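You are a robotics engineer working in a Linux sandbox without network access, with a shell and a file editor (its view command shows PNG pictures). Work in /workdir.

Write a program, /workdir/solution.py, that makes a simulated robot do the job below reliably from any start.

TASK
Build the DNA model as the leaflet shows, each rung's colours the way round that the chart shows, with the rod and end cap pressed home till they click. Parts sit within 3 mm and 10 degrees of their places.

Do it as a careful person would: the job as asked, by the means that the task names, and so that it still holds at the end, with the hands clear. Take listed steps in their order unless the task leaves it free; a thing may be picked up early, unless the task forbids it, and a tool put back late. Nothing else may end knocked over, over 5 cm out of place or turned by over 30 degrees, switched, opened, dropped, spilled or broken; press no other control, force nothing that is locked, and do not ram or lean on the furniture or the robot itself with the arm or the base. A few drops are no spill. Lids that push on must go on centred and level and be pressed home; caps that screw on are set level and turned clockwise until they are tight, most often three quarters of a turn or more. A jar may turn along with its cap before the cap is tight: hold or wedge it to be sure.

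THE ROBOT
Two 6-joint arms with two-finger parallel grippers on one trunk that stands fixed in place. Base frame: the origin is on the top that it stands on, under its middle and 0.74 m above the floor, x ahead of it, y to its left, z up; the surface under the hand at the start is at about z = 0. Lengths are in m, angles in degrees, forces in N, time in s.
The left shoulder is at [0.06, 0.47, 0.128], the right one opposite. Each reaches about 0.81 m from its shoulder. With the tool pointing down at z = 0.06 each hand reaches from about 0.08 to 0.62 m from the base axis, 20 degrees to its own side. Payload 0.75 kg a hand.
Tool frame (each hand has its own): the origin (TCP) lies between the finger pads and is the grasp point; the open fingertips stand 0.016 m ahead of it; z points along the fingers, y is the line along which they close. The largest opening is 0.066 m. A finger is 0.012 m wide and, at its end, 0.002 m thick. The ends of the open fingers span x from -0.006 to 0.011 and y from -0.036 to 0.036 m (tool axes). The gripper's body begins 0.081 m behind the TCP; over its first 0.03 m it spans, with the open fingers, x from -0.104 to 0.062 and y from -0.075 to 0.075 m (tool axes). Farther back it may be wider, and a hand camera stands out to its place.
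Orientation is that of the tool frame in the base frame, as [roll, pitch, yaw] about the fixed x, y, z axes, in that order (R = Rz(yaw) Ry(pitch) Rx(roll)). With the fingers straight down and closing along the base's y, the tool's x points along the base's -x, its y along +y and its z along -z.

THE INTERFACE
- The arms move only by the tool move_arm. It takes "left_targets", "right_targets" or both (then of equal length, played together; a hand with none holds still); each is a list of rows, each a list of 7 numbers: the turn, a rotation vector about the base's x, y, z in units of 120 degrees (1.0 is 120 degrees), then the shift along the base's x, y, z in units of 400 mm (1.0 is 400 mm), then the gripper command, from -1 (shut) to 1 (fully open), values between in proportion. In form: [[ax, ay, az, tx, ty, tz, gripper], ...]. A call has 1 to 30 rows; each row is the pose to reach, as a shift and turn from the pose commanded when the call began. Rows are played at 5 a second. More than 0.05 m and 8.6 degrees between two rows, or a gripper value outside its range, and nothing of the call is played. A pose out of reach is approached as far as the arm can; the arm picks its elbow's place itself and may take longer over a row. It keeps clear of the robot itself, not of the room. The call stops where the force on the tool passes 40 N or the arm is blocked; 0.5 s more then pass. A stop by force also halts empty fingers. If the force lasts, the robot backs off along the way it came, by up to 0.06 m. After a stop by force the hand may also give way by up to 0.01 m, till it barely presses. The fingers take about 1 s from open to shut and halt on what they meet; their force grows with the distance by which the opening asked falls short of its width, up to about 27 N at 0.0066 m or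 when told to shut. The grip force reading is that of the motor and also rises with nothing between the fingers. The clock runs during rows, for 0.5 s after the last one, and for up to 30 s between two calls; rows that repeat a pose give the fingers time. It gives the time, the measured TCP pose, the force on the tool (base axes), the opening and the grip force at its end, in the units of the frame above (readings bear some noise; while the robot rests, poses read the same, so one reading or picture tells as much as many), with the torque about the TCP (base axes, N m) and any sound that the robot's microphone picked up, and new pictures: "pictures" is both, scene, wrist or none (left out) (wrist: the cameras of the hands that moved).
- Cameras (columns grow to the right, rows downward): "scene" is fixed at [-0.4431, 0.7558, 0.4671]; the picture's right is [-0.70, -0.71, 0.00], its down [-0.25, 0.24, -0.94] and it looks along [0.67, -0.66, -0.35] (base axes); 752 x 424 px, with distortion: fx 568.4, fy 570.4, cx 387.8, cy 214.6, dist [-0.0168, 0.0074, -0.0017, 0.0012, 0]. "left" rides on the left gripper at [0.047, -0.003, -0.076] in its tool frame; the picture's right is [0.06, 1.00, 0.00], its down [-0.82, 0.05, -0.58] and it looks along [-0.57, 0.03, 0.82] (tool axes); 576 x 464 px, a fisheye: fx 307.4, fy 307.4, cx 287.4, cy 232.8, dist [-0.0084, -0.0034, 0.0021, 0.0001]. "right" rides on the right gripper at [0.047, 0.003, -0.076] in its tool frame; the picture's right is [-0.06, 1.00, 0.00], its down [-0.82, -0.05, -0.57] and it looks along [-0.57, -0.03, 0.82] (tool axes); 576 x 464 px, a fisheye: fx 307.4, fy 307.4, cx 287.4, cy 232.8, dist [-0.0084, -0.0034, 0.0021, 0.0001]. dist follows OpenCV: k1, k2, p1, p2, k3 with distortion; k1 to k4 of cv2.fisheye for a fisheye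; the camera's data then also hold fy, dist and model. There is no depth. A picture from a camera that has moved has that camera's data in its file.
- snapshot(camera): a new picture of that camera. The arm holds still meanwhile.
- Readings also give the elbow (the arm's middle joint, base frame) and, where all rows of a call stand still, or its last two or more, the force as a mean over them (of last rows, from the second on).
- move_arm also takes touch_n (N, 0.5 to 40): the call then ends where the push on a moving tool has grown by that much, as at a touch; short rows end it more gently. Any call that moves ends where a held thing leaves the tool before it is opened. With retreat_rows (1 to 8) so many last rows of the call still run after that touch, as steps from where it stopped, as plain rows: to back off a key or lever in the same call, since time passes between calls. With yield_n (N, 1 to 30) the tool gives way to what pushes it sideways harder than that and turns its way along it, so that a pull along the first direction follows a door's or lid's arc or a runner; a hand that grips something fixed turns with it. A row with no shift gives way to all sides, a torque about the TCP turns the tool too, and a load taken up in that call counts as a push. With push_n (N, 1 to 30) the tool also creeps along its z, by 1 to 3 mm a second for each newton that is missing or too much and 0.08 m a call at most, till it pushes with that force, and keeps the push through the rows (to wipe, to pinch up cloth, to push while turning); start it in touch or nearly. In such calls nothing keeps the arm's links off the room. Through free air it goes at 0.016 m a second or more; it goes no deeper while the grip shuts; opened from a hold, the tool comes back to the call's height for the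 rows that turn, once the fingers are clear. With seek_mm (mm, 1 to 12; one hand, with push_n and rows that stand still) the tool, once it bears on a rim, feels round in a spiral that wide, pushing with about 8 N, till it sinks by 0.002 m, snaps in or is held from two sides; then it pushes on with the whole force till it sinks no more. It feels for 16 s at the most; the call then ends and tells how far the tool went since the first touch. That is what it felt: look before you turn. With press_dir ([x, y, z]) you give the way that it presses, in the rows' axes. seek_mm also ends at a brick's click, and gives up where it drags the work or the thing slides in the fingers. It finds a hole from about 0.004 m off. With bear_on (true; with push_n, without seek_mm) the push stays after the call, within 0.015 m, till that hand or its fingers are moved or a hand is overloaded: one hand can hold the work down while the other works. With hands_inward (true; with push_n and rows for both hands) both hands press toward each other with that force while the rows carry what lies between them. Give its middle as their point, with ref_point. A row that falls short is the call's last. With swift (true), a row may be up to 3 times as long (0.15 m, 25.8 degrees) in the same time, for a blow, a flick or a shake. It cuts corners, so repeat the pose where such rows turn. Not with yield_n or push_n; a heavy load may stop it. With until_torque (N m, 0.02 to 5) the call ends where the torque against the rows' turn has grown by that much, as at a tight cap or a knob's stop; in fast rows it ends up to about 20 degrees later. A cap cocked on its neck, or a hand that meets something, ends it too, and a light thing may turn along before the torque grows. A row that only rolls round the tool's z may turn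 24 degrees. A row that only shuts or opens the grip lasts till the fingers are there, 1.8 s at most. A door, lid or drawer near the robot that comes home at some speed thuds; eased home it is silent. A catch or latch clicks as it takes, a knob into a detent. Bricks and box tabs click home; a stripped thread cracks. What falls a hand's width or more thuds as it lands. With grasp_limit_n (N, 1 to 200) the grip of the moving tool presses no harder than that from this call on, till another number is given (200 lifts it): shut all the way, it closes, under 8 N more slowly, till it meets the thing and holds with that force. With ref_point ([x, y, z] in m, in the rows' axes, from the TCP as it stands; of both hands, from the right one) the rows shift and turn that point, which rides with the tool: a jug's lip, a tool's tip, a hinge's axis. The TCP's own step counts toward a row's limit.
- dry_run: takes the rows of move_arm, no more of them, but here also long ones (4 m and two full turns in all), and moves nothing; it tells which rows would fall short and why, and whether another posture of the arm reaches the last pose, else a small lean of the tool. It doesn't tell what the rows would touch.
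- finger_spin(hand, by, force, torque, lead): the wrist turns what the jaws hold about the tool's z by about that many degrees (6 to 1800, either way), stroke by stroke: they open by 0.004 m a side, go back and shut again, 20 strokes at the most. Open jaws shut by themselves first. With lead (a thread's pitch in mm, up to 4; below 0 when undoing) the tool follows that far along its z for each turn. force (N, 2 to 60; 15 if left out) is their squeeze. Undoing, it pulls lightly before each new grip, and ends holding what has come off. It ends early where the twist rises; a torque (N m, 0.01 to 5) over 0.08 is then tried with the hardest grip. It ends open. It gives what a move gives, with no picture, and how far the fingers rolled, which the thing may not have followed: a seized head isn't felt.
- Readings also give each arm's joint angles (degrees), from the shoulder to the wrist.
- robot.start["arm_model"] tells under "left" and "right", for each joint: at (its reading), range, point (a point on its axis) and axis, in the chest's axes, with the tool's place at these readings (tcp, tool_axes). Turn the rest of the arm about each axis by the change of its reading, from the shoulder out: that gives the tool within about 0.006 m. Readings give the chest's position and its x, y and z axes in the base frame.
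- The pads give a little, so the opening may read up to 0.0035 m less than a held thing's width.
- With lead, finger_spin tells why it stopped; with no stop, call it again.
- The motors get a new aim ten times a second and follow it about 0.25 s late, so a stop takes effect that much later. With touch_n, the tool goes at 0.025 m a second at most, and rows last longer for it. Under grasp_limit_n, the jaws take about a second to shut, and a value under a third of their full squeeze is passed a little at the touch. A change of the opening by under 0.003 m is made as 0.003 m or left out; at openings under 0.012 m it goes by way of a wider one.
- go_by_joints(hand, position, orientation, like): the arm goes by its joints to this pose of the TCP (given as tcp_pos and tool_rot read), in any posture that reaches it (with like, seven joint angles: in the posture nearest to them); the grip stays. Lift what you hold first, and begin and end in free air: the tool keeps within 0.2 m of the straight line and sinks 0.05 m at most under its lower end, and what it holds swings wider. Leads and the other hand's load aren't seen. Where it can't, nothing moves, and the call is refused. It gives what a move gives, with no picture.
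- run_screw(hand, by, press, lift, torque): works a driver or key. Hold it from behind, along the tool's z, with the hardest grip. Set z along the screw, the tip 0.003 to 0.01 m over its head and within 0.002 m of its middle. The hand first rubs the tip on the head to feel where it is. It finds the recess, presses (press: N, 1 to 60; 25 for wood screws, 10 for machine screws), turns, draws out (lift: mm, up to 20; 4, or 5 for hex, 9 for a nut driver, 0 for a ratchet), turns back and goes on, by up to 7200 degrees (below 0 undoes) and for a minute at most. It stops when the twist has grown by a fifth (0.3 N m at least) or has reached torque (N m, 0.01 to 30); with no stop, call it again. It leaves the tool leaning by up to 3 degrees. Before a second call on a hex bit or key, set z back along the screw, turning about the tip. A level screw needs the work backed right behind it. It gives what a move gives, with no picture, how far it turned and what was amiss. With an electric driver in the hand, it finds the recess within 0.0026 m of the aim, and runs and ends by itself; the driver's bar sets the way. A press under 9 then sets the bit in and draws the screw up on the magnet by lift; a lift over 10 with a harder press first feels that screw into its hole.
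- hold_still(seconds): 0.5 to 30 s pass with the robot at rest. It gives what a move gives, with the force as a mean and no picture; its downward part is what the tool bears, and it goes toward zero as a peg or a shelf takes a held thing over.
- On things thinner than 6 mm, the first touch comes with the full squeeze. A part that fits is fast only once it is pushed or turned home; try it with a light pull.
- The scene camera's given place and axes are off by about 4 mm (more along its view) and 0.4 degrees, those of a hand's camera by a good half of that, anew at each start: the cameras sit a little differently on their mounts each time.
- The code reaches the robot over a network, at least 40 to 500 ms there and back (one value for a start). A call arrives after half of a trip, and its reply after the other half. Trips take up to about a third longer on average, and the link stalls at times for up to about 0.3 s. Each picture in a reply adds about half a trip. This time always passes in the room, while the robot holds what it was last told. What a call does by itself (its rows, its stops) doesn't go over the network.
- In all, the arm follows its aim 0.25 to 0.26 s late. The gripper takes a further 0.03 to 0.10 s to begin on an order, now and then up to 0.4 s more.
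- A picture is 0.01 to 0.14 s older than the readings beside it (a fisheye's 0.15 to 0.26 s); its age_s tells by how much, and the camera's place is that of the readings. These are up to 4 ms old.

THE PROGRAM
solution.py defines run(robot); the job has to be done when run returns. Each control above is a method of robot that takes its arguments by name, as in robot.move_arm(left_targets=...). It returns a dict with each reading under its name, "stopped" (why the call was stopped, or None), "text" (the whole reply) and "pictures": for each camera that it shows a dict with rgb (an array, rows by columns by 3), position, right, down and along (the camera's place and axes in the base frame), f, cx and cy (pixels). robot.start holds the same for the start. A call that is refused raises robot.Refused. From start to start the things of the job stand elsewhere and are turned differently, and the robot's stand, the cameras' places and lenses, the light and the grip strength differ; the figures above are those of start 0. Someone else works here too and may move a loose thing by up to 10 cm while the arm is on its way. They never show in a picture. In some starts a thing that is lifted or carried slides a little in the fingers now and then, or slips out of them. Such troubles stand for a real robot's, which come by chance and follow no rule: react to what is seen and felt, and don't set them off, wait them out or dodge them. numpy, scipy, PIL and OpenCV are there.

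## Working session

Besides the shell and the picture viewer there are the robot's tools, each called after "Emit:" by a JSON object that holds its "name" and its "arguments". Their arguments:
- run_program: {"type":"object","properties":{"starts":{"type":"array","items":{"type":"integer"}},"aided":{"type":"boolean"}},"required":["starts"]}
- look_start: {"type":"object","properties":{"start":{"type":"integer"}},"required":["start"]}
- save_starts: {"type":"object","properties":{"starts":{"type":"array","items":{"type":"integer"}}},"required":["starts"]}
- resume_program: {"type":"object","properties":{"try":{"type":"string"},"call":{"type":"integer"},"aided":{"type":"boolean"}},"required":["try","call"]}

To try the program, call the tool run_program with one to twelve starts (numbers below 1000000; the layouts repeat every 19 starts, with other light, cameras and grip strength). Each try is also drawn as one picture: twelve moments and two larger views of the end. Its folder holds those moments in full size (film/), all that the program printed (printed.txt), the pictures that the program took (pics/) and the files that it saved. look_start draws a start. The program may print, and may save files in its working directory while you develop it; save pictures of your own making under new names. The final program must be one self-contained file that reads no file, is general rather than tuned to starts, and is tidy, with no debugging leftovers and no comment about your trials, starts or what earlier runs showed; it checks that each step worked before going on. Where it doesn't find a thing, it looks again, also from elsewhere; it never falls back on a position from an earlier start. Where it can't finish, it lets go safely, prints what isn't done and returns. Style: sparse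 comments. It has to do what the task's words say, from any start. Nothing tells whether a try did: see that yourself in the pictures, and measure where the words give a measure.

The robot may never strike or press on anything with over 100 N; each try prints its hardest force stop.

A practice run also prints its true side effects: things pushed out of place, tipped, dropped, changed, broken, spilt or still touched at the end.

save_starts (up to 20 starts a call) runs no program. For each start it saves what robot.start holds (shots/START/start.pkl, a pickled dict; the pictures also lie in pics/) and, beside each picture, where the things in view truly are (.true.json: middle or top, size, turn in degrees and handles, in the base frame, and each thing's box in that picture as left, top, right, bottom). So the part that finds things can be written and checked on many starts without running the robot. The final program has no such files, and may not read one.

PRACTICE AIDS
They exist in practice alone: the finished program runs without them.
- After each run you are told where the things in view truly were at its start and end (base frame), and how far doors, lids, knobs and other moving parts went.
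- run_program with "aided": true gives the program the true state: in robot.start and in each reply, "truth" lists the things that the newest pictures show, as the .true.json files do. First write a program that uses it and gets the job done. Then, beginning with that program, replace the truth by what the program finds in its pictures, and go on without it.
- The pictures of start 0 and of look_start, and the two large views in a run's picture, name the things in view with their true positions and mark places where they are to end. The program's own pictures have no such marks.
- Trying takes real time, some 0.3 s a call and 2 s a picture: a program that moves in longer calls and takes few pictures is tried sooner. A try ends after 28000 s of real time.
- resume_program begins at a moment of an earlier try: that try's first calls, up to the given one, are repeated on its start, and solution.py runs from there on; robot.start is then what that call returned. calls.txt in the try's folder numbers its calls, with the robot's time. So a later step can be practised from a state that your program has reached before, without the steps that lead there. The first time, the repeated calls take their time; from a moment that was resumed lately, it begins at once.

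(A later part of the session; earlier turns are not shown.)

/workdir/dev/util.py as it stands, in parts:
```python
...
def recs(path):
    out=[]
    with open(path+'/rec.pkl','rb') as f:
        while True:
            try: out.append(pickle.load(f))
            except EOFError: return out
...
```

```bash
cd /workdir; cat src/h_task.py dev/tail.py dev/extra.py dev/util.py
```

```text
# ---------------------------------------------------------------- the job

# Places of the left tool for looking round: x, y, z, heading, pitch, camera up. The right one's are mirrored.
PARK = (.3, .42, .32, 0, 90, False)
SURVEY = [(.4, .42, .32, 0, 90, False), (.4, .2, .31, 0, 90, False), (.26, .16, .31, 0, 95, False),
          (.24, .42, .32, 0, 95, False), (.17, .25, .31, -20, 100, False), (.27, .07, .29, -70, 70, False),
          (.3, .04, .29, -100, 50, True), (.3, .04, .16, -100, 50, True), (.27, .06, .16, -25, 55, True),
          (.27, .06, .29, -25, 50, True)]
HOMEWARD = (.27, .12, .3, 0, 90, False)

# The height over the table at which a part first meets the model.
MOUTH = dict(plate=21 * MM, rod=30 * MM)
IN_HAND = np.r_[3 * MM, 3 * MM, 3 * MM, 4 * DEG, 4 * DEG, 4 * DEG]


def station(arm, x, y, z, heading, pitch, camera_up):
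    s = SIDES[arm.side]
    return hand(heading * s * DEG, pitch * DEG, (x, y * s, z), camera_up)


class Job:
    def __init__(self, robot):
        self.arms, self.room = [Arm(robot, side) for side in SIDES], Room()

    @property
    def foot(self):
        return self.room.model[0]

    def survey(self):
        room, views = self.room, []
        for arm in self.arms:
            inward = .2 * (shoulder(arm.side) - arm.T[:3, 3])
            arm.glide(shift(*inward[:2], .32 - arm.T[2, 3]) @ arm.T, 30 * MM)
        for arm in self.arms:
            arm.swing(ik(arm.side, station(arm, *PARK)))
        for arm in self.arms:
            for place in SURVEY + [HOMEWARD, PARK]:
                arm.swing(ik(arm.side, station(arm, *place)))
                views += [arm.look()] if place in SURVEY else []
            find_mount(views[-len(SURVEY):][:5])
        room.things = calibrate_roughly(views)
        room.find_ground(views)
        room.things = [t for t in room.things if room.table[cell(t.p)]]
        for kind in ('foot', 'holder'):
            if not room.locate(kind, views):
                raise Trouble(f'no {kind} in sight')
        calibrate_finely(views, room.things)
        for view in views:
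            view.prepare()
            room.update(view)

    def travel(self, arm, goal):
        for other in self.arms:
            if other is not arm and norm((other.T - station(other, *PARK))[:3, 3]) > .03:
                self.follow(other, station(other, *PARK))
        self.follow(arm, goal)

    def follow(self, arm, goal):
        way = Space(self.room, [arm.held]).route(arm, goal)
        if span(arm.q, way[0]) > 1 * MM:
            arm.glide(fk(arm.side, way[0]), 25 * MM)
        for q in way[1:]:
            arm.swing(q)
        arm.glide(goal, 25 * MM)

    def pick(self, arm, part, grip):
        room, expected = self.room, part.T
        arm.width = OPEN
        self.travel(arm, part.T @ grip.T @ BACK)
        view = arm.look()
        group = room.stored if part in room.stored else [part]
        share, count = fit([view], group, room.things, UNSURE)
        show(view, 'pick', part.kind, share, count, expected, part) #dbg
        if share < .55 or count < 20:
            raise Trouble('it is not where it was')
        arm.width = GAPE[part.kind]
        arm.glide(part.T @ grip.T @ shift(z=-15 * MM))
        arm.settle(part.T @ grip.T, pace=6 * MM)
        arm.grip(0)
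        print('   opening', arm.opening, (untwist(inv(grip.T) @ inv(part.T) @ arm.T) / np.r_[[MM] * 3, [DEG] * 3]).round(1)) #dbg
        if abs(arm.opening + 1.5 * MM - WIDTH[part.kind]) > 3.5 * MM:
            raise Trouble('the grip missed')
        part.T = shift(*arm.T[:3, 1] * move(inv(arm.T), move(part.T @ grip.T, PINCH))[1] * -1) @ part.T
        arm.take(part)
        if part in room.stored:
            room.stored.remove(part)
            arm.glide(raised(arm.T, 35 * MM), 5 * MM)

    def lay(self, arm, place):
        part = arm.held
        self.travel(arm, raised(place, 25 * MM) @ inv(arm.hold))
        arm.settle(raised(place, .5 * MM) @ inv(arm.hold), 1.2 * MM, 6 * MM)
        arm.let_go(GAPE[part.kind])
        part.T = pose(rz(yaw(part.T)), part.p * (1, 1, 0))
        arm.glide(arm.T @ BACK)

    @staticmethod
    def enter(arm, mouth):
        """Lowers a part into an opening; if it stands on the rim, stirs it lightly till it drops in."""
        for height in (11, 7, 3.5):
            arm.glide(raised(mouth, height * MM))
        inside = raised(mouth, -7 * MM)
        arm.glide(inside, 2.5 * MM, free=False)
        for radius in (1.5, 2.5, 4, 5.5):
            if (arm.T - inside)[2, 3] < 3.5 * MM:
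                break
            print('   stir', radius, ((arm.T - inside)[:3, 3] / MM).round(1)) #dbg
            arm.play([ik(arm.side, shift(*p) @ inside) for p in CIRCLE * radius * MM], free=False)
        print('   entered', ((arm.T - inside)[:3, 3] / MM).round(1)) #dbg
        return (arm.T - inside)[2, 3] < 3.5 * MM

    def insert(self, arm, seat):
        room, part = self.room, arm.held
        mouth = MOUTH.get(part.kind, ON_FOOT['rod'][2, 3] + ROD_LENGTH) - seat[2, 3]

        def tool(height):
            return raised(self.foot.T @ seat, height) @ inv(arm.hold)

        over = tool(mouth + 20 * MM)
        self.travel(arm, shift(*-.06 * unit(over[:3, 2] * (1, 1, 0))) @ over @ shift(y=.02) if part.kind == 'rod' else over @ shift(y=.028))
        view = arm.look()
        before = self.foot.T #dbg
        share, count = fit([view], room.model, room.things, STANDING)
        show(view, 'tower', part.kind, share, count, before, self.foot) #dbg
        before = part.T #dbg
        share, count = fit([view], [part], room.things, IN_HAND, (12, 8, 5, 3, 2))
        show(view, 'held', part.kind, share, count, before, part) #dbg
        arm.take(part)
        if not self.enter(arm, tool(mouth)):
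            raise Trouble('it does not go in')
        put(room.model, shift(*(arm.T - tool(0))[:2, 3]) @ self.foot.T)
        for height in np.linspace(mouth - 7 * MM, 7 * MM, int(mouth / .06) + 2)[1:] if mouth > .02 else ():
            arm.glide(tool(height), 5 * MM)
        arm.glide(tool(0), 3 * MM)
        if part.kind in ('rod', 'cap'):
            print('clicked', arm.press(PINCH, 30, 5 * MM))
        arm.let_go(GAPE[part.kind])
        part.T = self.foot.T @ seat
        room.model.append(part)
        arm.glide(arm.T @ BACK)
        view = arm.look()
        share, count = fit([view], room.model, room.things, STANDING)
        before = part.T #dbg
        trial = Thing(part.kind, part.T)
        share, count = fit([view], [trial], [t for t in room.things if t is not part], IN_HAND, (8, 5, 3, 2))
        show(view, 'seated', part.kind, share, count, before, trial) #dbg

    def mount(self, kind, seat):
        rise = MOUTH.get(kind, ON_FOOT['rod'][2, 3] + ROD_LENGTH) - seat[2, 3] + 20 * MM
        while True:
            part, arm, grip, part.T, place, last = plan(self.room, self.arms, kind, self.foot.T @ seat, rise)
            print('  move', kind, arm.side, grip.name, part.p.round(3), place[:3, 3].round(3), last) #dbg
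            self.pick(arm, part, grip)
            if last:
                return self.insert(arm, inv(self.foot.T) @ place)
            self.lay(arm, place)

    def build(self):
        if not self.room.model: #dbg
            self.survey()
        for kind, seat in STEPS[len(self.room.model) - 1:]:
            checkpoint(self) #dbg
            self.mount(kind, seat)


STEPS = ([(kind, ON_FOOT[kind]) for kind in ('plate', 'rod', 'spacer')]
         + [(kind, turn(a * DEG) @ shift(z=FIRST_RUNG + k * RISE)) for k, (kind, a) in enumerate(CHART)]
         + [('cap', ON_FOOT['cap'])])


def run(robot):
    Job(robot).build()


import pickle as _pk, io as _io, traceback as _tb
np.set_printoptions(suppress=True, linewidth=200)
class _Rec:
    def __init__(s, robot):
        s._r, s.start, s.Refused, s.n, s.last = robot, robot.start, robot.Refused, 0, robot.start
        s._f = open('rec.pkl', 'wb'); _pk.dump(('start', {}, robot.start), s._f)
    def __getattr__(s, name):
        def call(**kw):
            r = getattr(s._r, name)(**kw); s.n += 1
            if 'time' in r: s.last = r
            if 'truth' in r and r.get('pictures'): s.truth = r['truth']
            _pk.dump((name, kw, r), s._f); s._f.flush()
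            extra = [k for k in r if k not in _KNOWN and not k.startswith(('left', 'right'))]
            if extra: print('   REPLY', s.n, {k: r[k] for k in extra})
            return r
        return call
_KNOWN = ('stopped', 'text', 'time', 'chest position', 'chest axes', 'truth', 'pictures', 'taken')
_J = {}
class _Un(_pk.Unpickler):
    def find_class(s, m, n): return globals()[n] if n in ('Job', 'Arm', 'Room', 'Thing', 'Geometry', 'Grip') else super().find_class(m, n)
def _plain(o, seen):
    if type(o).__name__ in ('Job', 'Arm', 'Room', 'Thing', 'Geometry', 'Grip'):
        if id(o) not in seen:
            seen[id(o)] = d = {'__c': type(o).__name__}
            d.update({k: _plain(v, seen) for k, v in o.__dict__.items() if k not in ('robot', 'shape')})
        return seen[id(o)]
    if isinstance(o, (list, tuple)): return type(o)(_plain(v, seen) for v in o)
    return o
def _live(o, seen, robot=None):
    if isinstance(o, dict) and '__c' in o:
        if id(o) not in seen:
            seen[id(o)] = x = object.__new__(globals()[o['__c']])
            x.__dict__.update({k: _live(v, seen, robot) for k, v in o.items() if k != '__c'})
            if o['__c'] == 'Thing': x.shape = SHAPES[x.kind]
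            if o['__c'] in ('Arm', 'Job'): x.robot = robot
        return seen[id(o)]
    if isinstance(o, (list, tuple)): return type(o)(_live(v, seen, robot) for v in o)
    return o
class _Stop(BaseException): pass
def checkpoint(job):
    robot, k = _J['robot'], len(job.room.model) - 1
    _pk.dump((_plain(job, {}), k, robot.n), open('ck%02d.pkl' % k, 'wb'))
    print('STEP', k, STEPS[k][0], 'after call', robot.n, 't %.0f' % robot.last['time'])
    if k >= STOP: raise _Stop()
def show(v, tag, kind, share, count, before, thing, S=2):
    job, n = _J['job'], _J['robot'].n
    d = untwist(inv(before) @ thing.T) / np.r_[[MM] * 3, [DEG] * 3]
    print('  ', n, tag, kind, 'share %.2f' % share, count, d.round(1))
    things = job.room.things if thing in job.room.things else [t for t in job.room.things if t is not job.room.model[-1]] + [thing]
    _pk.dump((_plain(job, {}), before, [a.geometry for a in job.arms].index(v.geometry), v.opening), open('st%03d_%s.pkl' % (n, tag), 'wb')) if STATES else 0
    im = cv2.resize(np.ascontiguousarray(v.rgb[:, :, ::-1]).astype(np.uint8), None, fx=S, fy=S, interpolation=cv2.INTER_CUBIC)
    for t in things:
        if norm(t.p - v.eye) > .42: continue
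        W = move(t.T, outline(t.shape, move(inv(t.T), v.eye))[0])
        ok = cast(things, v.eye, unit(W - v.eye))[0] > norm(W - v.eye) - .0012
        for u in np.clip(v.project(W[ok]), -9, 999): cv2.circle(im, tuple(np.round((u + .5) * S - .5).astype(int).tolist()), 1, (255, 0, 255), -1)
    cv2.imwrite('ov%03d_%s.jpg' % (n, tag), im)
def run(robot):
    robot = _Rec(robot)
    try:
        if RESUME:
            d, _, robot.n = _pk.load(open(RESUME, 'rb'))
            job = _live(d, {}, robot)
        else: job = Job(robot)
        _J['job'], _J['robot'] = job, robot
        job.build()
    except _Stop: pass
    except Exception: print(_tb.format_exc()[-900:])
_mount = Job.mount
def mount(job, kind, seat):
    if kind == 'spacer':
        part = job.room.of('spacer')[0]; arm = job.arms[0]
        rad = np.arctan2(*(part.p - shoulder(arm.side))[1::-1]); sp = Space(job.room)
        for a, p, d, z, up in [(a, 40, -.005, .056, False) for a in (0, 45, -45, 80, -80)] + [(0, 48, .04, .06, True), (0, 48, .08, .055, True)]:
            h = rad + a * DEG; T = hand(h, p * DEG, part.p + (-d * np.cos(h), -d * np.sin(h), z), up)
            q = ik(arm.side, T)
            print('view', a, leeway(q) / DEG, sp.gap(sp.wide, body(arm.side, q, OPEN)))
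            if leeway(q) > 0 and sp.gap(sp.wide, body(arm.side, q, OPEN)) > .012:
                try: job.travel(arm, T)
                except Trouble as e: print(e); continue
                v = arm.look(); b = part.T; show(v, 'spacer', kind, *fit([v], [part], job.room.things, UNSURE), b, part)
        t = [t for t in arm.robot.truth if 'spacer' in t['name']]; print(t)
        part.T = pose(rz(t[0]['yaw'] * DEG), part.p)
    _mount(job, kind, seat)
Job.mount = mount
import pickle, numpy as np, cv2
def recs(path):
    out=[]
    with open(path+'/rec.pkl','rb') as f:
        while True:
            try: out.append(pickle.load(f))
            except EOFError: return out
def shots(path):
    last=None; out=[]
    for name,kw,r in recs(path):
        if name=='snapshot':
            d=dict(last); d.update(r); out.append(d)
        else: last=r
    return out
def sheet(ims,cols,name,scale=1):
    ims=[np.ascontiguousarray(i) for i in ims]
    while len(ims)%cols: ims.append(np.zeros_like(ims[0]))
    im=np.vstack([np.hstack(ims[i:i+cols]) for i in range(0,len(ims),cols)])
    if scale!=1: im=cv2.resize(im,None,fx=scale,fy=scale,interpolation=cv2.INTER_AREA if scale<1 else cv2.INTER_CUBIC)
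    cv2.imwrite(name,im)
```

View /workdir/start0/pics/000_scene.png

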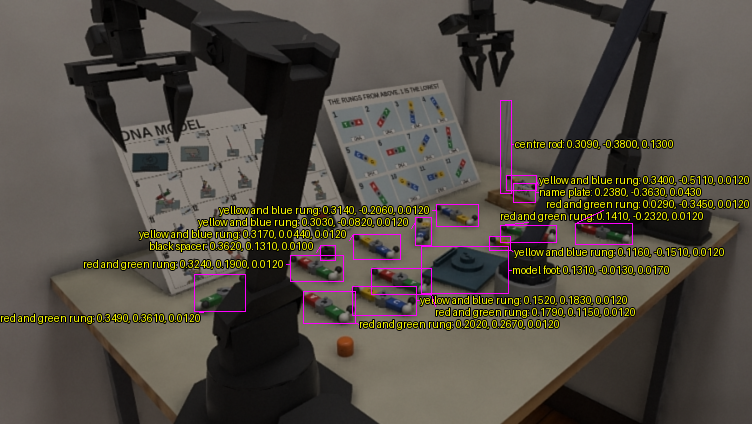

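```bash
cd /workdir; ls runs/013_start8 runs/013_start8/film; ls shots | head -30; cat runs/013_start8/printed.txt | cut -c1-220 | tail -120
```

```text
runs/013_start8:
calls.txt
ck00.pkl
ck01.pkl
ck02.pkl
film
film.png
ov053_pick.jpg
ov061_held.jpg
ov061_tower.jpg
ov069_seated.jpg
ov072_pick.jpg
ov083_held.jpg
ov083_tower.jpg
ov094_seated.jpg
ov100_spacer.jpg
ov104_spacer.jpg
ov109_spacer.jpg
ov114_spacer.jpg
ov118_pick.jpg
ov138_pick.jpg
pics
printed.txt
rec.pkl
solution.py
st053_pick.pkl
st061_held.pkl
st061_tower.pkl
st069_seated.pkl
st072_pick.pkl
st083_held.pkl
st083_tower.pkl
st094_seated.pkl
st100_spacer.pkl
st104_spacer.pkl
st109_spacer.pkl
st114_spacer.pkl
st118_pick.pkl
st138_pick.pkl

runs/013_start8/film:
00_0s.png
01_11s.png
02_34s.png
03_52s.png
04_75s.png
05_105s.png
06_125s.png
07_141s.png
08_171s.png
09_195s.png
10_229s.png
11_253s.png
0
1
10
11
12
13
14
15
16
17
18
2
3
4
5
6
7
8
9
  ways [(0.8382838283828383, 508), (0.7737642585551331, 407)]
calibration 101 0.2633751323354591
STEP 0 plate after call 50 t 89
  plan plate ends 15 merit 0
  move plate right (0, 60, 0, True) [ 0.381 -0.393  0.026] [ 0.282 -0.134  0.01 ] True
   glide right 1 [0.  0.2 1.4] 0.31 [-0.2 -0.5  0.6] [ 0.2   0.29  0.17  0.13  0.1  -0.2 ]
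   53 pick plate share 0.97 206 [-0.7 -1.8 -0.3  0.1  0.1 -0. ]
   glide right 44 [0.4 0.6 1. ] 0.33 [0.7 1.  2.7] [-0.13  0.41  0.28 -0.13  0.01  0.2 ]
   glide right 14 [0.9 1.5 3. ] 0.56 [-3.4 -1.5  0.4] [-0.21  0.29 -0.33  0.12  0.01 -0.2 ]
   glide right 3 [-0.1  0.1 -0.4] 0.33 [ 0.  -0.9 -3.1] [ 0.21 -0.42 -0.33  0.13  0.05 -0.2 ]
   opening 0.002 [ 0.8 -1.1 -0.8  0.3  0.1  0.1]
   glide right 35 [ 0.1 -1.   0.3] 0.15 [ 0.   0.4 -2.5] [ 0.06 -0.43 -0.29  0.13  0.04 -0.2 ]
   glide right 1 [-0.2 -1.1 -2.4] 0.33 [ 2.7  5.3 -0.7] [ 0.18 -0.72  0.33  0.13 -0.1   0.2 ]
   61 tower plate share 0.91 122 [-0.7  1.  -2.1 -0.   0.  -0.1]
   61 held plate share 0.95 20 [1.1 0.1 0.2 0.8 1.1 0.3]
   glide right 33 [-0.4  2.   0.8] 0.49 [-2.6 -5.2 -0.6] [-0.23  0.81 -0.33 -0.08  0.08 -0.2 ]
   glide right 4 [-0.1 -1.3  0.5] 0.37 [ 0.4 -0.1 -0.1] [ 0.27  0.79 -0.18  0.05 -0.02 -0.14]
   glide right 3 [ 0.3 -0.2 -0.9] 0.15 [1.2 1.5 1.6] [ 0.2   0.82  0.33 -0.08 -0.1   0.14]
   glide right 11 [ 0.7 -0.9 -0.9] 0.39 [ 1.  -1.8  3. ] [-0.02  0.58  0.81  0.29 -0.68  0.09]
   entered [-0.7  0.9  0.9]
   glide right 5 [-0.3  0.  -2.6] 0.4 [1.  0.1 7.7] [-0.27  0.77  0.33  0.13 -0.1   0.13]
   glide right 60 [ 3.3 -0.9  1.3] 0.44 [-2.4 -6.7 -0.8] [ 0.16  0.86 -0.33 -0.04  0.1  -0.2 ]
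   69 seated plate share 0.98 50 [-0.1  0.6  1.1  1.  -0.7 -0.3]
STEP 1 rod after call 69 t 129
  plan rod ends 15 merit 21
  move rod right (0, 44, 0, True) [ 0.453 -0.394  0.008] [ 0.329 -0.136  0.011] True
   glide right 2 [-0.2 -0.6 -0.2] 0.51 [ 3.1  2.7 -0.3] [-0.24 -0.49  0.33 -0.13 -0.04  0.2 ]
   72 pick rod share 0.85 149 [-1.4  2.3 -0.1 -0.1 -0.  -0.4]
   glide right 44 [2.5 1.4 2.2] 0.39 [-3.6 -1.2  0.7] [-0.27  0.56 -0.33  0.13 -0.09 -0.2 ]
   glide right 15 [-2.2 -0.5  0.7] 0.09 [-3.5 -1.2  0.7] [-0.21  0.41 -0.17 -0.1  -0.06  0.18]
   glide right 2 [-1.9 -0.4 -1.2] 0.2 [ 3.3  0.8 -1.9] [ 0.27 -0.58  0.33 -0.13  0.03  0.2 ]
   glide right 2 [-0.6 -1.8 -1.3] 0.46 [ 3.   1.2 -1.6] [ 0.18 -0.51  0.33 -0.13 -0.02  0.2 ]
   glide right 2 [1.3 0.5 0.8] 0.12 [1.2 0.6 2.1] [-0.27  0.58  0.19  0.03  0.08  0.  ]
   glide right 2 [0.9 1.5 1.5] 0.66 [-1.8 -2.1 -0.1] [-0.27  0.49 -0.33  0.07 -0.08 -0.08]
   opening 0.009 [-0.9  1.3  1.2 -0.3 -0.1 -0.1]
   glide right 35 [ 0.6 -0.2  1.3] 0.35 [-0.5 -0.8 -2.9] [-0.13 -0.56 -0.33  0.04  0.1  -0.2 ]
   glide right 30 [0.1 0.2 0.6] 0.52 [0.7 0.7 1.5] [ 0.27  0.52  0.2  -0.02  0.1   0.2 ]
   83 tower rod share 0.93 85 [ 0.5  0.8 -0.1 -0.   0.  -0.2]
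   83 held rod share 0.80 20 [ 1.2  0.3  0.4  0.3 -0.1 -0. ]
   glide right 64 [ 0.8 -0.3  1.9] 0.28 [-2.2 -3.2 -0.1] [-0.27  0.49 -0.32 -0.13 -0.1  -0.19]
   glide right 2 [-0.6 -0.7 -1. ] 0.18 [-0.1  1.   1.3] [-0.27  0.57  0.33 -0.13 -0.1   0.2 ]
   glide right 5 [-0.4 -0.2  0.1] 0.26 [-0.6  1.2  2. ] [-0.26  0.57  0.33 -0.03 -0.1   0.2 ]
   glide right 10 [-0.7  0.4 -0.8] 0.2 [-1.4 -0.1  2.8] [-0.19  0.69  0.28  0.14 -0.16  0.09]
   entered [ 0.7 -0.4  0.8]
   glide right 12 [-0.8 -0.5 -4.7] 0.48 [ 1.2 -0.9  7. ] [-0.22  0.61  0.33 -0.13 -0.1   0.2 ]
   press 3 [ 0.9 -0.6 -2.1] [ 0.1  0.3 -0.3] [0.2 0.6 4.4] lead [ 0.26  0.65  0.57  0.27  0.07 -0.15] tq [-0.   1.2  0.9  0.3 -0.2 -0. ] False
   press 6 [ -4.1  -4.4 -14.4] [-0.7  1.3 -0.4] [-0.8 -0.4  2.5] lead [ 0.09  0.24  0.05 -0.07  0.16 -0.45] tq [-0.   2.5  1.8  0.6 -0.3 -0. ] False
clicked False
   glide right 60 [ 1.2 -0.3  3.7] 0.5 [ 1.2  3.9 -1.8] [ 0.19 -0.56  0.33  0.11  0.09 -0.2 ]
   94 seated rod share 0.00 0 [ 0.  0. -0. -0.  0.  0.]
STEP 2 spacer after call 94 t 163
view 0 -19.99999999999995 0.0339587217469062
view 45 22.824886905910965 0.027268242789593757
   glide right 90 [1.3 2.  1.1] 0.7 [-0.1 -0.5 -3. ] [ 0.19 -0.32 -0.33 -0.1   0.1   0.12]
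   glide right 3 [-0.3 -0.  -3.8] 0.69 [3.2 0.2 2.5] [ 0.27 -0.39  0.33 -0.13 -0.1   0.05]
   glide left 3 [0.6 0.1 1.3] 0.13 [ 1.4 -1.9 -1.8] [-0.16 -0.48  0.2   0.05  0.1   0.2 ]
   100 spacer spacer share 0.68 56 [ 2.1  1.3  0.1 -0.  -0.   8.3]
view -45 23.254651850126923 0.027723897922749555
   glide left 60 [0.7 1.  3.4] 0.52 [ 0.1  0.9 -2.1] [-0.17 -0.44 -0.33 -0.13  0.1   0.2 ]
   glide left 66 [-1.4 -1.3 -0.9] 0.26 [1.3 0.5 2.2] [ 0.1   0.4   0.33 -0.13 -0.1   0.2 ]
   104 spacer spacer share 0.47 40 [ 0.2 -1.5  0.1  0.  -0.  -4.6]
view 80 24.434113142189915 0.03988780789379691
   glide left 30 [ 2.  -0.6  3.6] 0.23 [-0.2 -0.4 -3.3] [-0.   -0.46 -0.33  0.13  0.1  -0.2 ]
   glide left 63 [-2.5  0.6  0.2] 0.29 [ 1.5 -0.7  2. ] [-0.27  0.45  0.33  0.08 -0.08 -0.17]
   109 spacer spacer share 0.84 71 [-2.3  1.7  0.  -0.  -0.   2.1]
view -80 24.08523943598151 0.031127404855032313
   glide left 60 [0.4 0.3 0.3] 0.32 [-0.8 -0.2 -3.3] [-0.12 -0.52 -0.33 -0.13  0.1   0.2 ]
   glide left 62 [ 0.5 -1.7  2. ] 0.48 [1.1 0.6 1.5] [ 0.14  0.4   0.33 -0.13 -0.1   0.17]
   114 spacer spacer share 0.86 73 [ 1.6 -1.6  0.1 -0.  -0.   2.7]
view 0 -12.342096013336231 0.037769810701402284
view 0 -14.543028336664358 -0.10911392109263107
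[{'name': 'black spacer', 'centre': [0.338, 0.345, 0.01], 'size': [0.028, 0.028, 0.02], 'yaw': 111.0, 'tilt': 0, 'foot_top_z': [0.0, 0.02]}]
  plan spacer ends 15 merit 15
  move spacer left (72, 90, 0, True) [0.342 0.338 0.   ] [0.18  0.128 0.   ] False
   glide left 30 [1.  0.3 0.1] 0.21 [-0.8 -0.2 -2.2] [ 0.17 -0.56 -0.33  0.13  0.05 -0.2 ]
   glide left 1 [-1.5  1.7 -1.7] 0.43 [ 2.7 -2.1 -0.7] [ 0.27 -0.52  0.33 -0.13 -0.08 -0.04]
   118 pick spacer share 0.83 64 [ 1.6  0.7  0.  -0.  -0.  -0.1]
   glide left 47 [-1.5 -0.3  2.1] 0.36 [-0.1 -0.9  1. ] [ 0.22  0.36  0.33 -0.13  0.01  0.2 ]
   glide left 13 [0.7 0.8 0.9] 0.2 [0.4 0.1 1.2] [-0.19  0.5   0.33 -0.13 -0.1   0.2 ]
   glide left 1 [ 0.7 -2.  -1.2] 0.22 [ 3.7 -2.  -0.7] [ 0.15 -0.37  0.18 -0.07 -0.03  0.02]
   glide left 2 [ 1.9 -0.3  1.5] 0.28 [-2.5  1.2  0.3] [-0.21  0.55 -0.33 -0.13  0.1  -0.14]
   glide left 2 [-0.2  0.   0.3] 0.2 [-3.5  1.6  0.6] [ 0.27  0.4  -0.28 -0.13  0.05  0.2 ]
   opening 0.0258 [-0.2  0.8  0.3 -0.1  0.3 -0.4]
   glide left 30 [ 1.3 -0.6  0.4] 0.37 [-1.1  0.  -3.2] [-0.06 -0.44 -0.33  0.13  0.1   0.  ]
   glide left 31 [-2.3  1.6 -1.4] 0.16 [ 0.6 -0.7  1.7] [-0.27  0.58  0.33  0.02 -0.1   0.15]
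   glide left 26 [ 1.4 -0.5  0.2] 0.36 [1.2 1.2 6.9] [-0.24  0.65  0.17 -0.02  0.05 -0.2 ]
   glide left 2 [ 1.2 -0.   0.3] 0.34 [-1.3  2.3  4.5] [-0.09  0.65 -0.33  0.13  0.1  -0.2 ]
   glide left 1 [0.6 0.3 0.3] 0.4 [-1.7  2.7  3.4] [ 0.27  0.65 -0.33  0.04  0.1  -0.19]
   glide left 60 [ 0.7 -0.2  0.6] 0.5 [-0.2  0.4 -2.3] [-0.14 -0.63 -0.28  0.01 -0.01  0.15]
  plan spacer ends 15 merit 20
  move spacer right (84, 48, 0, True) [0.179 0.128 0.   ] [ 0.329 -0.136  0.029] True
   glide left 4 [-0.8 -1.1 -1.4] 0.31 [2.  0.3 1.6] [-0.27 -0.42  0.33 -0.13 -0.05 -0.19]
   glide right 29 [-0.6 -2.4 -1.4] 0.32 [-0.5  0.9  2. ] [-0.27  0.79  0.33  0.13 -0.06 -0.2 ]
   138 pick spacer share 0.90 69 [-4.6  0.5  0.  -0.  -0.   2.6]
   glide right 45 [0.1 0.4 0.8] 0.36 [-2.7 -6.5  2.2] [ 0.27  0.88 -0.33  0.13 -0.09 -0.2 ]
   glide right 15 [-1.3 -0.4 -1.9] 0.4 [-3.4 -6.1  1. ] [ 0.27  0.84 -0.06  0.13 -0.1  -0.2 ]
   glide right 2 [ 0.1 -3.  -4.2] 0.73 [ 3.5  6.1 -2.4] [ 0.2  -0.83  0.33  0.13 -0.01 -0.2 ]
   glide right 5 [0.1 0.4 1.9] 0.36 [-0.5  0.1  2.8] [-0.25  0.83  0.32  0.07  0.09 -0.2 ]
   glide right 2 [1.  1.8 0.3] 0.22 [ 2.8  8.4 -1.4] [-0.22 -0.76 -0.   -0.11  0.1   0.08]
   glide right 2 [0.1 2.2 2.6] 0.37 [-3.1 -6.   0.6] [-0.17  0.9  -0.33 -0.13  0.1   0.2 ]
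Traceback (most recent call last):
  File "solution.py", line 1383, in run
    job.build()
    ~~~~~~~~~^^
  File "solution.py", line 1306, in build
    self.mount(kind, seat)
    ~~~~~~~~~~^^^^^^^^^^^^
  File "solution.py", line 1401, in mount
    _mount(job, kind, seat)
    ~~~~~~^^^^^^^^^^^^^^^^^
  File "solution.py", line 1296, in mount
    self.pick(arm, part, grip)
    ~~~~~~~~~^^^^^^^^^^^^^^^^^
  File "solution.py", line 1221, in pick
    arm.settle(part.T @ grip.T, pace=6 * MM)
    ~~~~~~~~~~^^^^^^^^^^^^^^^^^^^^^^^^^^^^^^
  File "solution.py", line 906, in settle
    raise Trouble('the hand is held up')
<run_path>.Trouble: the hand is held up
```

```bash
cd /workdir/runs/013_start8; python -c "
import cv2,numpy as np
ims=[cv2.imread(f) for f in ['ov083_held.jpg','ov094_seated.jpg']]
cv2.imwrite('/tmp/a.jpg',cv2.resize(np.hstack(ims),None,fx=.8,fy=.8,interpolation=cv2.INTER_AREA))"; sed -n 80,96p calls.txt | cut -c1-200
```

```text
80 145.0 s move_arm
81 147.5 s move_arm
82 148.8 s move_arm
83 148.9 s snapshot
84 151.0 s move_arm
85 151.9 s move_arm
86 153.0 s move_arm
87 154.7 s move_arm
88 156.6 s move_arm
89 157.6 s move_arm
90 158.5 s move_arm
91 159.5 s move_arm
92 161.1 s move_arm
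93 162.7 s move_arm
94 162.8 s snapshot
95 164.7 s move_arm
96 171.3 s move_arm
```

View /tmp/a.jpg

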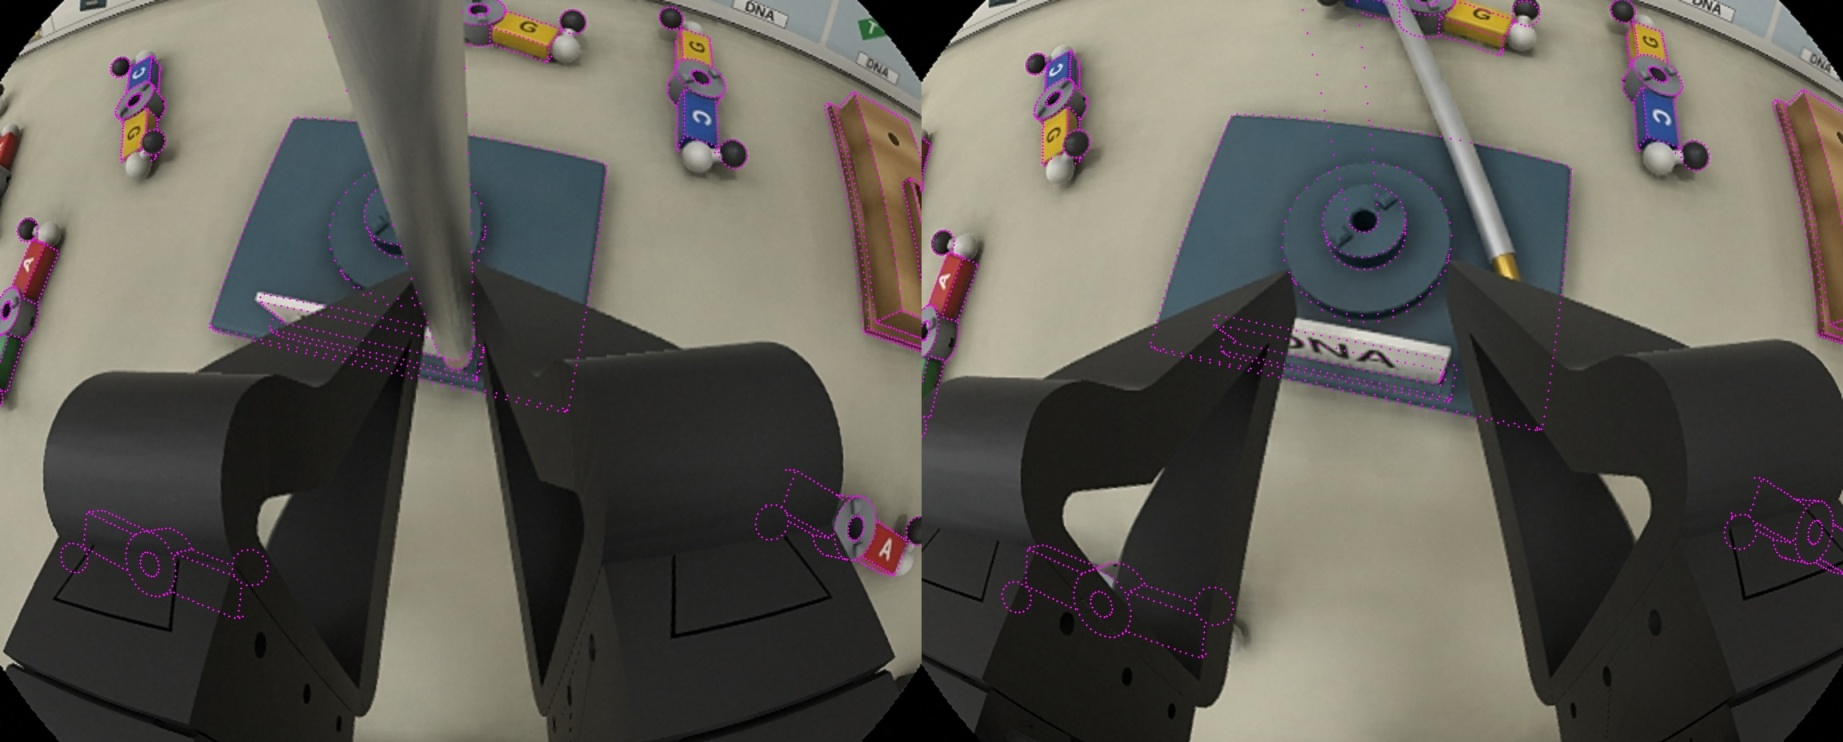

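View /workdir/runs/013_start8/film.png

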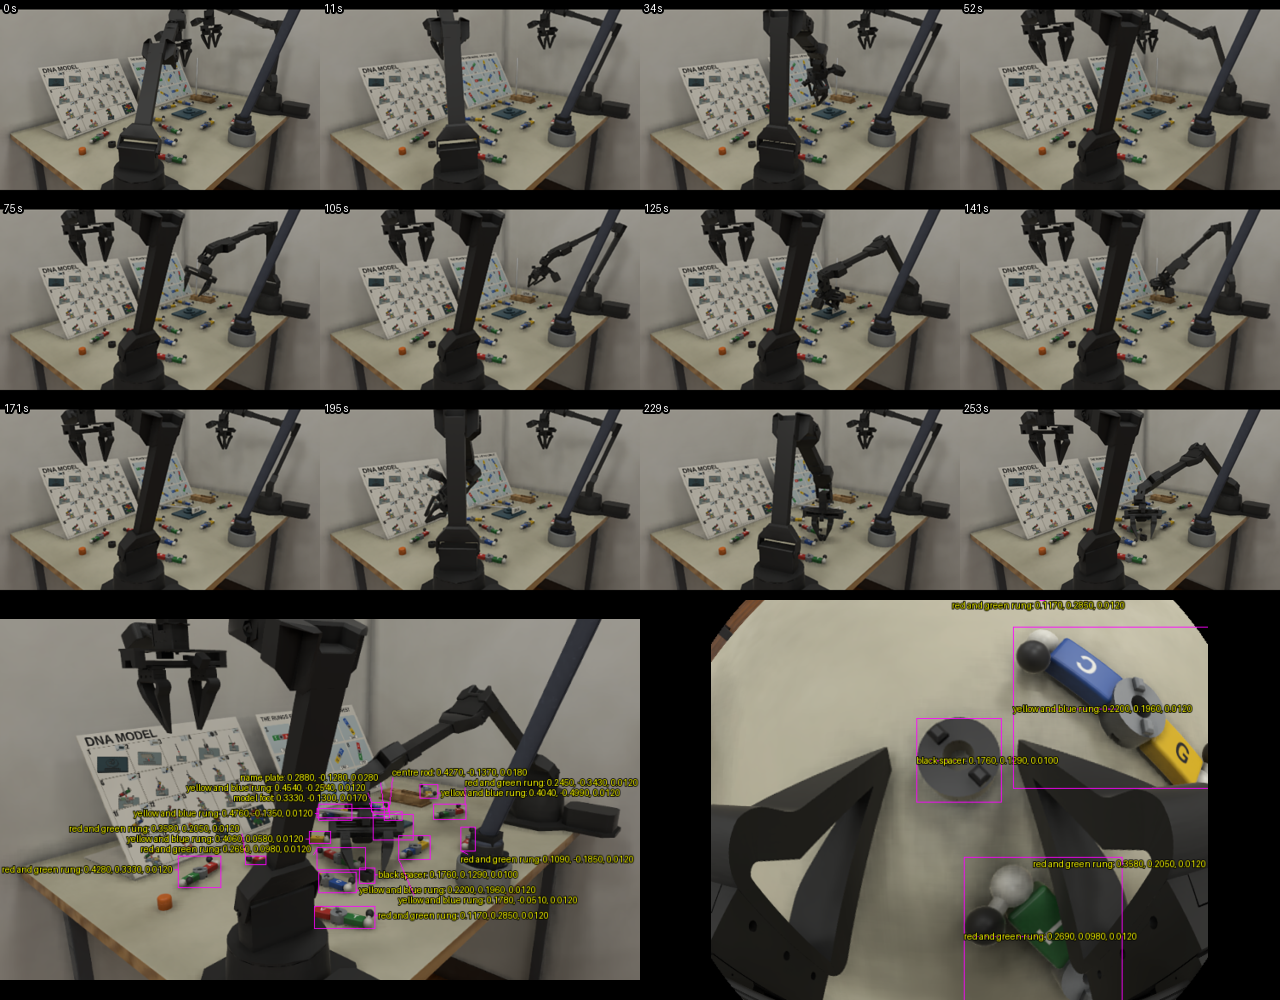

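```bash
cd /workdir; cat > dev/probe.py <<'E'
def run(robot):
    for cam in ('left', 'right', 'scene'):
        r = robot.snapshot(camera=cam)
        for t in r.get('truth', []):
            if any(k in t['name'] for k in ('rod', 'foot', 'plate')): print(cam, t)
E
cp dev/probe.py solution.py
```

```text
(no output)
```

Emit:
{"name": "resume_program", "arguments": {"try": "013_start8", "call": 86, "aided": true}}

```text
start 8: the program ran to its end; ended at 153 s after 3 calls; force stops 0; side effects: dna rod is still touched; picture: runs/014_start8/film.png
truly, at the start (base frame, m): model foot middle [0.333, -0.13, 0.017], turned -92.0 degrees; black spacer middle [0.338, 0.345, 0.01], turned 111.0 degrees; red and green rung middle [0.109, -0.185, 0.012], turned 97.0 degrees; red and green rung middle [0.428, 0.333, 0.012], turned -75.0 degrees; yellow and blue rung middle [0.22, 0.196, 0.012], turned 0.0 degrees; yellow and blue rung middle [0.406, 0.058, 0.012], turned -150.0 degrees; yellow and blue rung middle [0.404, -0.499, 0.012], turned 127.0 degrees; red and green rung middle [0.269, 0.098, 0.012], turned -9.0 degrees; yellow and blue rung middle [0.474, -0.135, 0.012], turned -107.0 degrees; red and green rung middle [0.117, 0.285, 0.012], turned 17.0 degrees; red and green rung middle [0.358, 0.205, 0.012], turned 20.0 degrees; yellow and blue rung middle [0.178, -0.051, 0.012], turned -90.0 degrees; yellow and blue rung middle [0.454, -0.254, 0.012], turned -2.0 degrees; red and green rung middle [0.245, -0.343, 0.012], turned -108.0 degrees; name plate middle [0.389, -0.387, 0.043], turned 1.0 degrees; centre rod middle [0.462, -0.385, 0.13], turned -89.0 degrees
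truly, at the end (base frame, m): model foot middle [0.333, -0.13, 0.017], turned -92.0 degrees; black spacer middle [0.338, 0.345, 0.01], turned 111.0 degrees; red and green rung middle [0.109, -0.185, 0.012], turned 97.0 degrees; red and green rung middle [0.428, 0.333, 0.012], turned -75.0 degrees; yellow and blue rung middle [0.22, 0.196, 0.012], turned 0.0 degrees; yellow and blue rung middle [0.406, 0.058, 0.012], turned -150.0 degrees; yellow and blue rung middle [0.404, -0.499, 0.012], turned 127.0 degrees; red and green rung middle [0.269, 0.098, 0.012], turned -9.0 degrees; yellow and blue rung middle [0.474, -0.135, 0.012], turned -107.0 degrees; red and green rung middle [0.117, 0.285, 0.012], turned 17.0 degrees; red and green rung middle [0.358, 0.205, 0.012], turned 20.0 degrees; yellow and blue rung middle [0.178, -0.051, 0.012], turned -90.0 degrees; yellow and blue rung middle [0.454, -0.254, 0.012], turned -2.0 degrees; red and green rung middle [0.245, -0.343, 0.012], turned -108.0 degrees; name plate middle [0.288, -0.128, 0.028], turned -92.0 degrees; centre rod middle [0.359, -0.123, 0.148], turned -45.0 degrees
left {'name': 'model foot', 'centre': [0.333, -0.13, 0.017], 'size': [0.15, 0.11, 0.034], 'yaw': -92.0, 'tilt': 0, 'foot_top_z': [0.0, 0.034]}
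left {'name': 'name plate', 'centre': [0.288, -0.128, 0.028], 'size': [0.07, 0.003, 0.034], 'yaw': -92.0, 'tilt': 8, 'foot_top_z': [0.011, 0.045]}
left {'name': 'centre rod', 'centre': [0.359, -0.123, 0.148], 'size': [0.01, 0.01, 0.243], 'yaw': -45.0, 'tilt': 22, 'foot_top_z': [0.033, 0.263]}
right {'name': 'model foot', 'centre': [0.333, -0.13, 0.017], 'size': [0.15, 0.11, 0.034], 'yaw': -92.0, 'tilt': 0, 'foot_top_z': [0.0, 0.034]}
right {'name': 'name plate', 'centre': [0.288, -0.128, 0.028], 'size': [0.07, 0.003, 0.034], 'yaw': -92.0, 'tilt': 8, 'foot_top_z': [0.011, 0.045]}
right {'name': 'centre rod', 'centre': [0.359, -0.123, 0.148], 'size': [0.01, 0.01, 0.243], 'yaw': -45.0, 'tilt': 22, 'foot_top_z': [0.033, 0.263]}
scene {'name': 'model foot', 'centre': [0.333, -0.13, 0.017], 'size': [0.15, 0.11, 0.034], 'yaw': -92.0, 'tilt': 0, 'foot_top_z': [0.0, 0.034]}
scene {'name': 'name plate', 'centre': [0.288, -0.128, 0.028], 'size': [0.07, 0.003, 0.034], 'yaw': -92.0, 'tilt': 8, 'foot_top_z': [0.011, 0.045]}
scene {'name': 'centre rod', 'centre': [0.359, -0.123, 0.148], 'size': [0.01, 0.01, 0.243], 'yaw': -45.0, 'tilt': 22, 'foot_top_z': [0.033, 0.263]}
```

```bash
cd /workdir/dev; python -c "
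from util import *
R=recs('../runs/013_start8')
for i,(n,kw,r) in enumerate(R):
    if 76<=i<=94:
        t=[(t['centre'],t['tilt'],t['yaw']) for t in r.get('truth',[]) if 'rod' in t['name']]
        print(i,n,r.get('time'),t,r.get('right_grip_width'),r.get('right_gripper_force'),r.get('right_tcp_pos'),r.get('right_tool_rot'),r.get('right_wrist_force'),r.get('right_moment'))
"; ls ../runs/014_start8/pics
```

```text
76 move_arm 138.9 [([0.462, -0.383, 0.13], 0, -89.0)] 0.0319 0.0 [0.4459, -0.3752, 0.059] [-174.8, -43.8, -34.2] [3.0, 1.2, -1.6] [-0.06, -0.01, -0.02]
77 move_arm 139.9 [([0.462, -0.383, 0.13], 0, -89.0)] 0.0319 0.1 [0.444, -0.3776, 0.0568] [-175.5, -44.0, -33.8] [1.2, 0.6, 2.1] [0.02, 0.01, 0.02]
78 move_arm 140.9 [([0.462, -0.383, 0.13], 0, -89.0)] 0.0319 0.0 [0.4444, -0.3786, 0.0561] [-176.3, -43.9, -33.4] [-1.8, -2.1, -0.1] [0.0, 0.02, -0.03]
79 move_arm 142.5 [([0.461, -0.385, 0.13], 0, -89.0)] 0.009 23.0 [0.4449, -0.3783, 0.0561] [-175.8, -43.8, -33.8] [-1.6, 0.4, -0.5] [-0.01, 0.01, -0.1]
80 move_arm 145.0 [([0.461, -0.385, 0.163], 0, -89.0)] 0.009 23.2 [0.4452, -0.3774, 0.0905] [-175.3, -43.7, -34.0] [-0.5, -0.8, -2.9] [0.08, 0.0, 0.01]
81 move_arm 147.5 [([0.28, -0.164, 0.201], 0, -47.0)] 0.009 22.9 [0.2599, -0.1623, 0.1287] [-175.1, -44.2, 7.9] [2.0, 4.2, -1.7] [0.06, -0.04, -0.03]
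82 move_arm 148.8 [([0.279, -0.163, 0.17], 0, -46.0)] 0.009 22.1 [0.2588, -0.1619, 0.0973] [-175.5, -43.8, 8.6] [0.7, 0.7, 1.5] [0.0, 0.01, 0.01]
83 snapshot None [([0.279, -0.163, 0.17], 0, -46.0)] None None None None None None
84 move_arm 151.0 [([0.358, -0.122, 0.153], 23, -45.0)] 0.009 23.2 [0.3129, -0.1296, 0.087] [-175.9, -43.8, 8.2] [-2.2, -3.2, -0.1] [-0.01, 0.04, -0.08]
85 move_arm 151.9 [([0.36, -0.122, 0.153], 22, -45.0)] 0.009 23.4 [0.3143, -0.1292, 0.0858] [-175.7, -44.1, 7.9] [-0.1, 1.0, 1.3] [0.03, 0.08, 0.07]
86 move_arm 153.0 [([0.359, -0.123, 0.148], 22, -45.0)] 0.009 23.2 [0.3141, -0.1299, 0.0812] [-175.9, -44.1, 8.3] [-0.6, 1.2, 2.0] [-0.06, 0.03, -0.04]
87 move_arm 154.7 [([0.36, -0.124, 0.138], 23, -45.0)] 0.009 23.3 [0.3143, -0.1308, 0.0713] [-175.8, -44.1, 8.0] [-1.4, -0.1, 2.8] [-0.05, 0.11, -0.03]
88 move_arm 156.6 [([0.367, -0.122, 0.129], 28, -46.0)] 0.009 22.6 [0.315, -0.1306, 0.0641] [-175.8, -44.3, 8.1] [1.2, -0.9, 7.0] [-0.06, 0.01, 0.02]
89 move_arm 157.6 [([0.373, -0.122, 0.123], 33, -47.0)] 0.009 23.1 [0.3159, -0.1311, 0.0621] [-175.6, -44.0, 7.7] [0.2, 0.6, 4.4] [0.05, 0.03, 0.0]
90 move_arm 158.5 [([0.38, -0.124, 0.102], 45, -53.0)] 0.009 23.3 [0.3109, -0.135, 0.0499] [-176.6, -42.9, 8.2] [-0.8, -0.4, 2.5] [-0.05, 0.02, -0.06]
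91 move_arm 159.5 [([0.379, -0.125, 0.101], 45, -53.0)] 0.009 22.9 [0.3104, -0.135, 0.0494] [-176.1, -42.7, 7.5] [1.0, -0.4, 0.4] [-0.05, 0.0, 0.03]
92 move_arm 161.1 [([0.427, -0.137, 0.018], 89, -66.0)] 0.0319 0.2 [0.31, -0.1346, 0.0488] [-175.9, -42.6, 7.5] [0.3, 1.9, 0.1] [-0.03, -0.04, -0.09]
93 move_arm 162.7 [([0.427, -0.137, 0.018], 89, -66.0)] 0.0319 0.0 [0.2672, -0.1418, 0.088] [-175.9, -42.3, 7.3] [1.2, 3.9, -1.8] [0.07, -0.04, 0.02]
94 snapshot None [([0.427, -0.137, 0.018], 89, -66.0)] None None None None None None
106_left.json
106_left.png
107_right.json
107_right.png
108_scene.json
108_scene.png
```

```bash
cd /workdir/dev; python -c "
from util import *
R=recs('../runs/013_start8')
for i,(n,kw,r) in enumerate(R):
    if 64<=i<=86:
        t=[(t['centre'],t['tilt'],t['yaw'],t['foot_top_z']) for t in r.get('truth',[]) if 'plate' in t['name'] or 'rod' in t['name']]
        print(i,n,r.get('time'),t)
"
```

```text
64 move_arm 123.0 [([0.287, -0.129, 0.041], 1, -93.0, [0.023, 0.059]), ([0.462, -0.383, 0.13], 0, -89.0, [0.008, 0.251])]
65 move_arm 124.8 [([0.286, -0.128, 0.031], 2, -93.0, [0.013, 0.049]), ([0.462, -0.383, 0.13], 0, -89.0, [0.008, 0.251])]
66 move_arm 126.1 [([0.287, -0.128, 0.028], 1, -92.0, [0.011, 0.046]), ([0.462, -0.383, 0.13], 0, -89.0, [0.008, 0.251])]
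67 move_arm 127.5 [([0.287, -0.128, 0.028], 0, -92.0, [0.011, 0.045]), ([0.462, -0.383, 0.13], 0, -89.0, [0.008, 0.251])]
68 move_arm 129.3 [([0.287, -0.128, 0.028], 0, -92.0, [0.011, 0.045]), ([0.462, -0.383, 0.13], 0, -89.0, [0.008, 0.251])]
69 snapshot None [([0.287, -0.128, 0.028], 0, -92.0, [0.011, 0.045]), ([0.462, -0.383, 0.13], 0, -89.0, [0.008, 0.251])]
70 move_arm 132.9 [([0.287, -0.128, 0.028], 0, -92.0, [0.011, 0.045]), ([0.462, -0.383, 0.13], 0, -89.0, [0.008, 0.251])]
71 move_arm 133.9 [([0.287, -0.128, 0.028], 0, -92.0, [0.011, 0.045]), ([0.462, -0.383, 0.13], 0, -89.0, [0.008, 0.251])]
72 snapshot None [([0.287, -0.128, 0.028], 0, -92.0, [0.011, 0.045]), ([0.462, -0.383, 0.13], 0, -89.0, [0.008, 0.251])]
73 move_arm 135.6 [([0.287, -0.128, 0.028], 0, -92.0, [0.011, 0.045]), ([0.462, -0.383, 0.13], 0, -89.0, [0.008, 0.251])]
74 move_arm 136.9 [([0.287, -0.128, 0.028], 0, -92.0, [0.011, 0.045]), ([0.462, -0.383, 0.13], 0, -89.0, [0.008, 0.251])]
75 move_arm 137.9 [([0.287, -0.128, 0.028], 0, -92.0, [0.011, 0.045]), ([0.462, -0.383, 0.13], 0, -89.0, [0.008, 0.251])]
76 move_arm 138.9 [([0.287, -0.128, 0.028], 0, -92.0, [0.011, 0.045]), ([0.462, -0.383, 0.13], 0, -89.0, [0.008, 0.251])]
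77 move_arm 139.9 [([0.287, -0.128, 0.028], 0, -92.0, [0.011, 0.045]), ([0.462, -0.383, 0.13], 0, -89.0, [0.008, 0.251])]
78 move_arm 140.9 [([0.287, -0.128, 0.028], 0, -92.0, [0.011, 0.045]), ([0.462, -0.383, 0.13], 0, -89.0, [0.008, 0.251])]
79 move_arm 142.5 [([0.287, -0.128, 0.028], 0, -92.0, [0.011, 0.045]), ([0.461, -0.385, 0.13], 0, -89.0, [0.008, 0.251])]
80 move_arm 145.0 [([0.287, -0.128, 0.028], 0, -92.0, [0.011, 0.045]), ([0.461, -0.385, 0.163], 0, -89.0, [0.042, 0.285])]
81 move_arm 147.5 [([0.287, -0.128, 0.028], 0, -92.0, [0.011, 0.045]), ([0.28, -0.164, 0.201], 0, -47.0, [0.079, 0.322])]
82 move_arm 148.8 [([0.287, -0.128, 0.028], 0, -92.0, [0.011, 0.045]), ([0.279, -0.163, 0.17], 0, -46.0, [0.048, 0.291])]
83 snapshot None [([0.287, -0.128, 0.028], 0, -92.0, [0.011, 0.045]), ([0.279, -0.163, 0.17], 0, -46.0, [0.048, 0.291])]
84 move_arm 151.0 [([0.288, -0.128, 0.028], 8, -92.0, [0.011, 0.045]), ([0.358, -0.122, 0.153], 23, -45.0, [0.038, 0.268])]
85 move_arm 151.9 [([0.288, -0.128, 0.028], 8, -92.0, [0.011, 0.045]), ([0.36, -0.122, 0.153], 22, -45.0, [0.038, 0.268])]
86 move_arm 153.0 [([0.288, -0.128, 0.028], 8, -92.0, [0.011, 0.045]), ([0.359, -0.123, 0.148], 22, -45.0, [0.033, 0.263])]
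```

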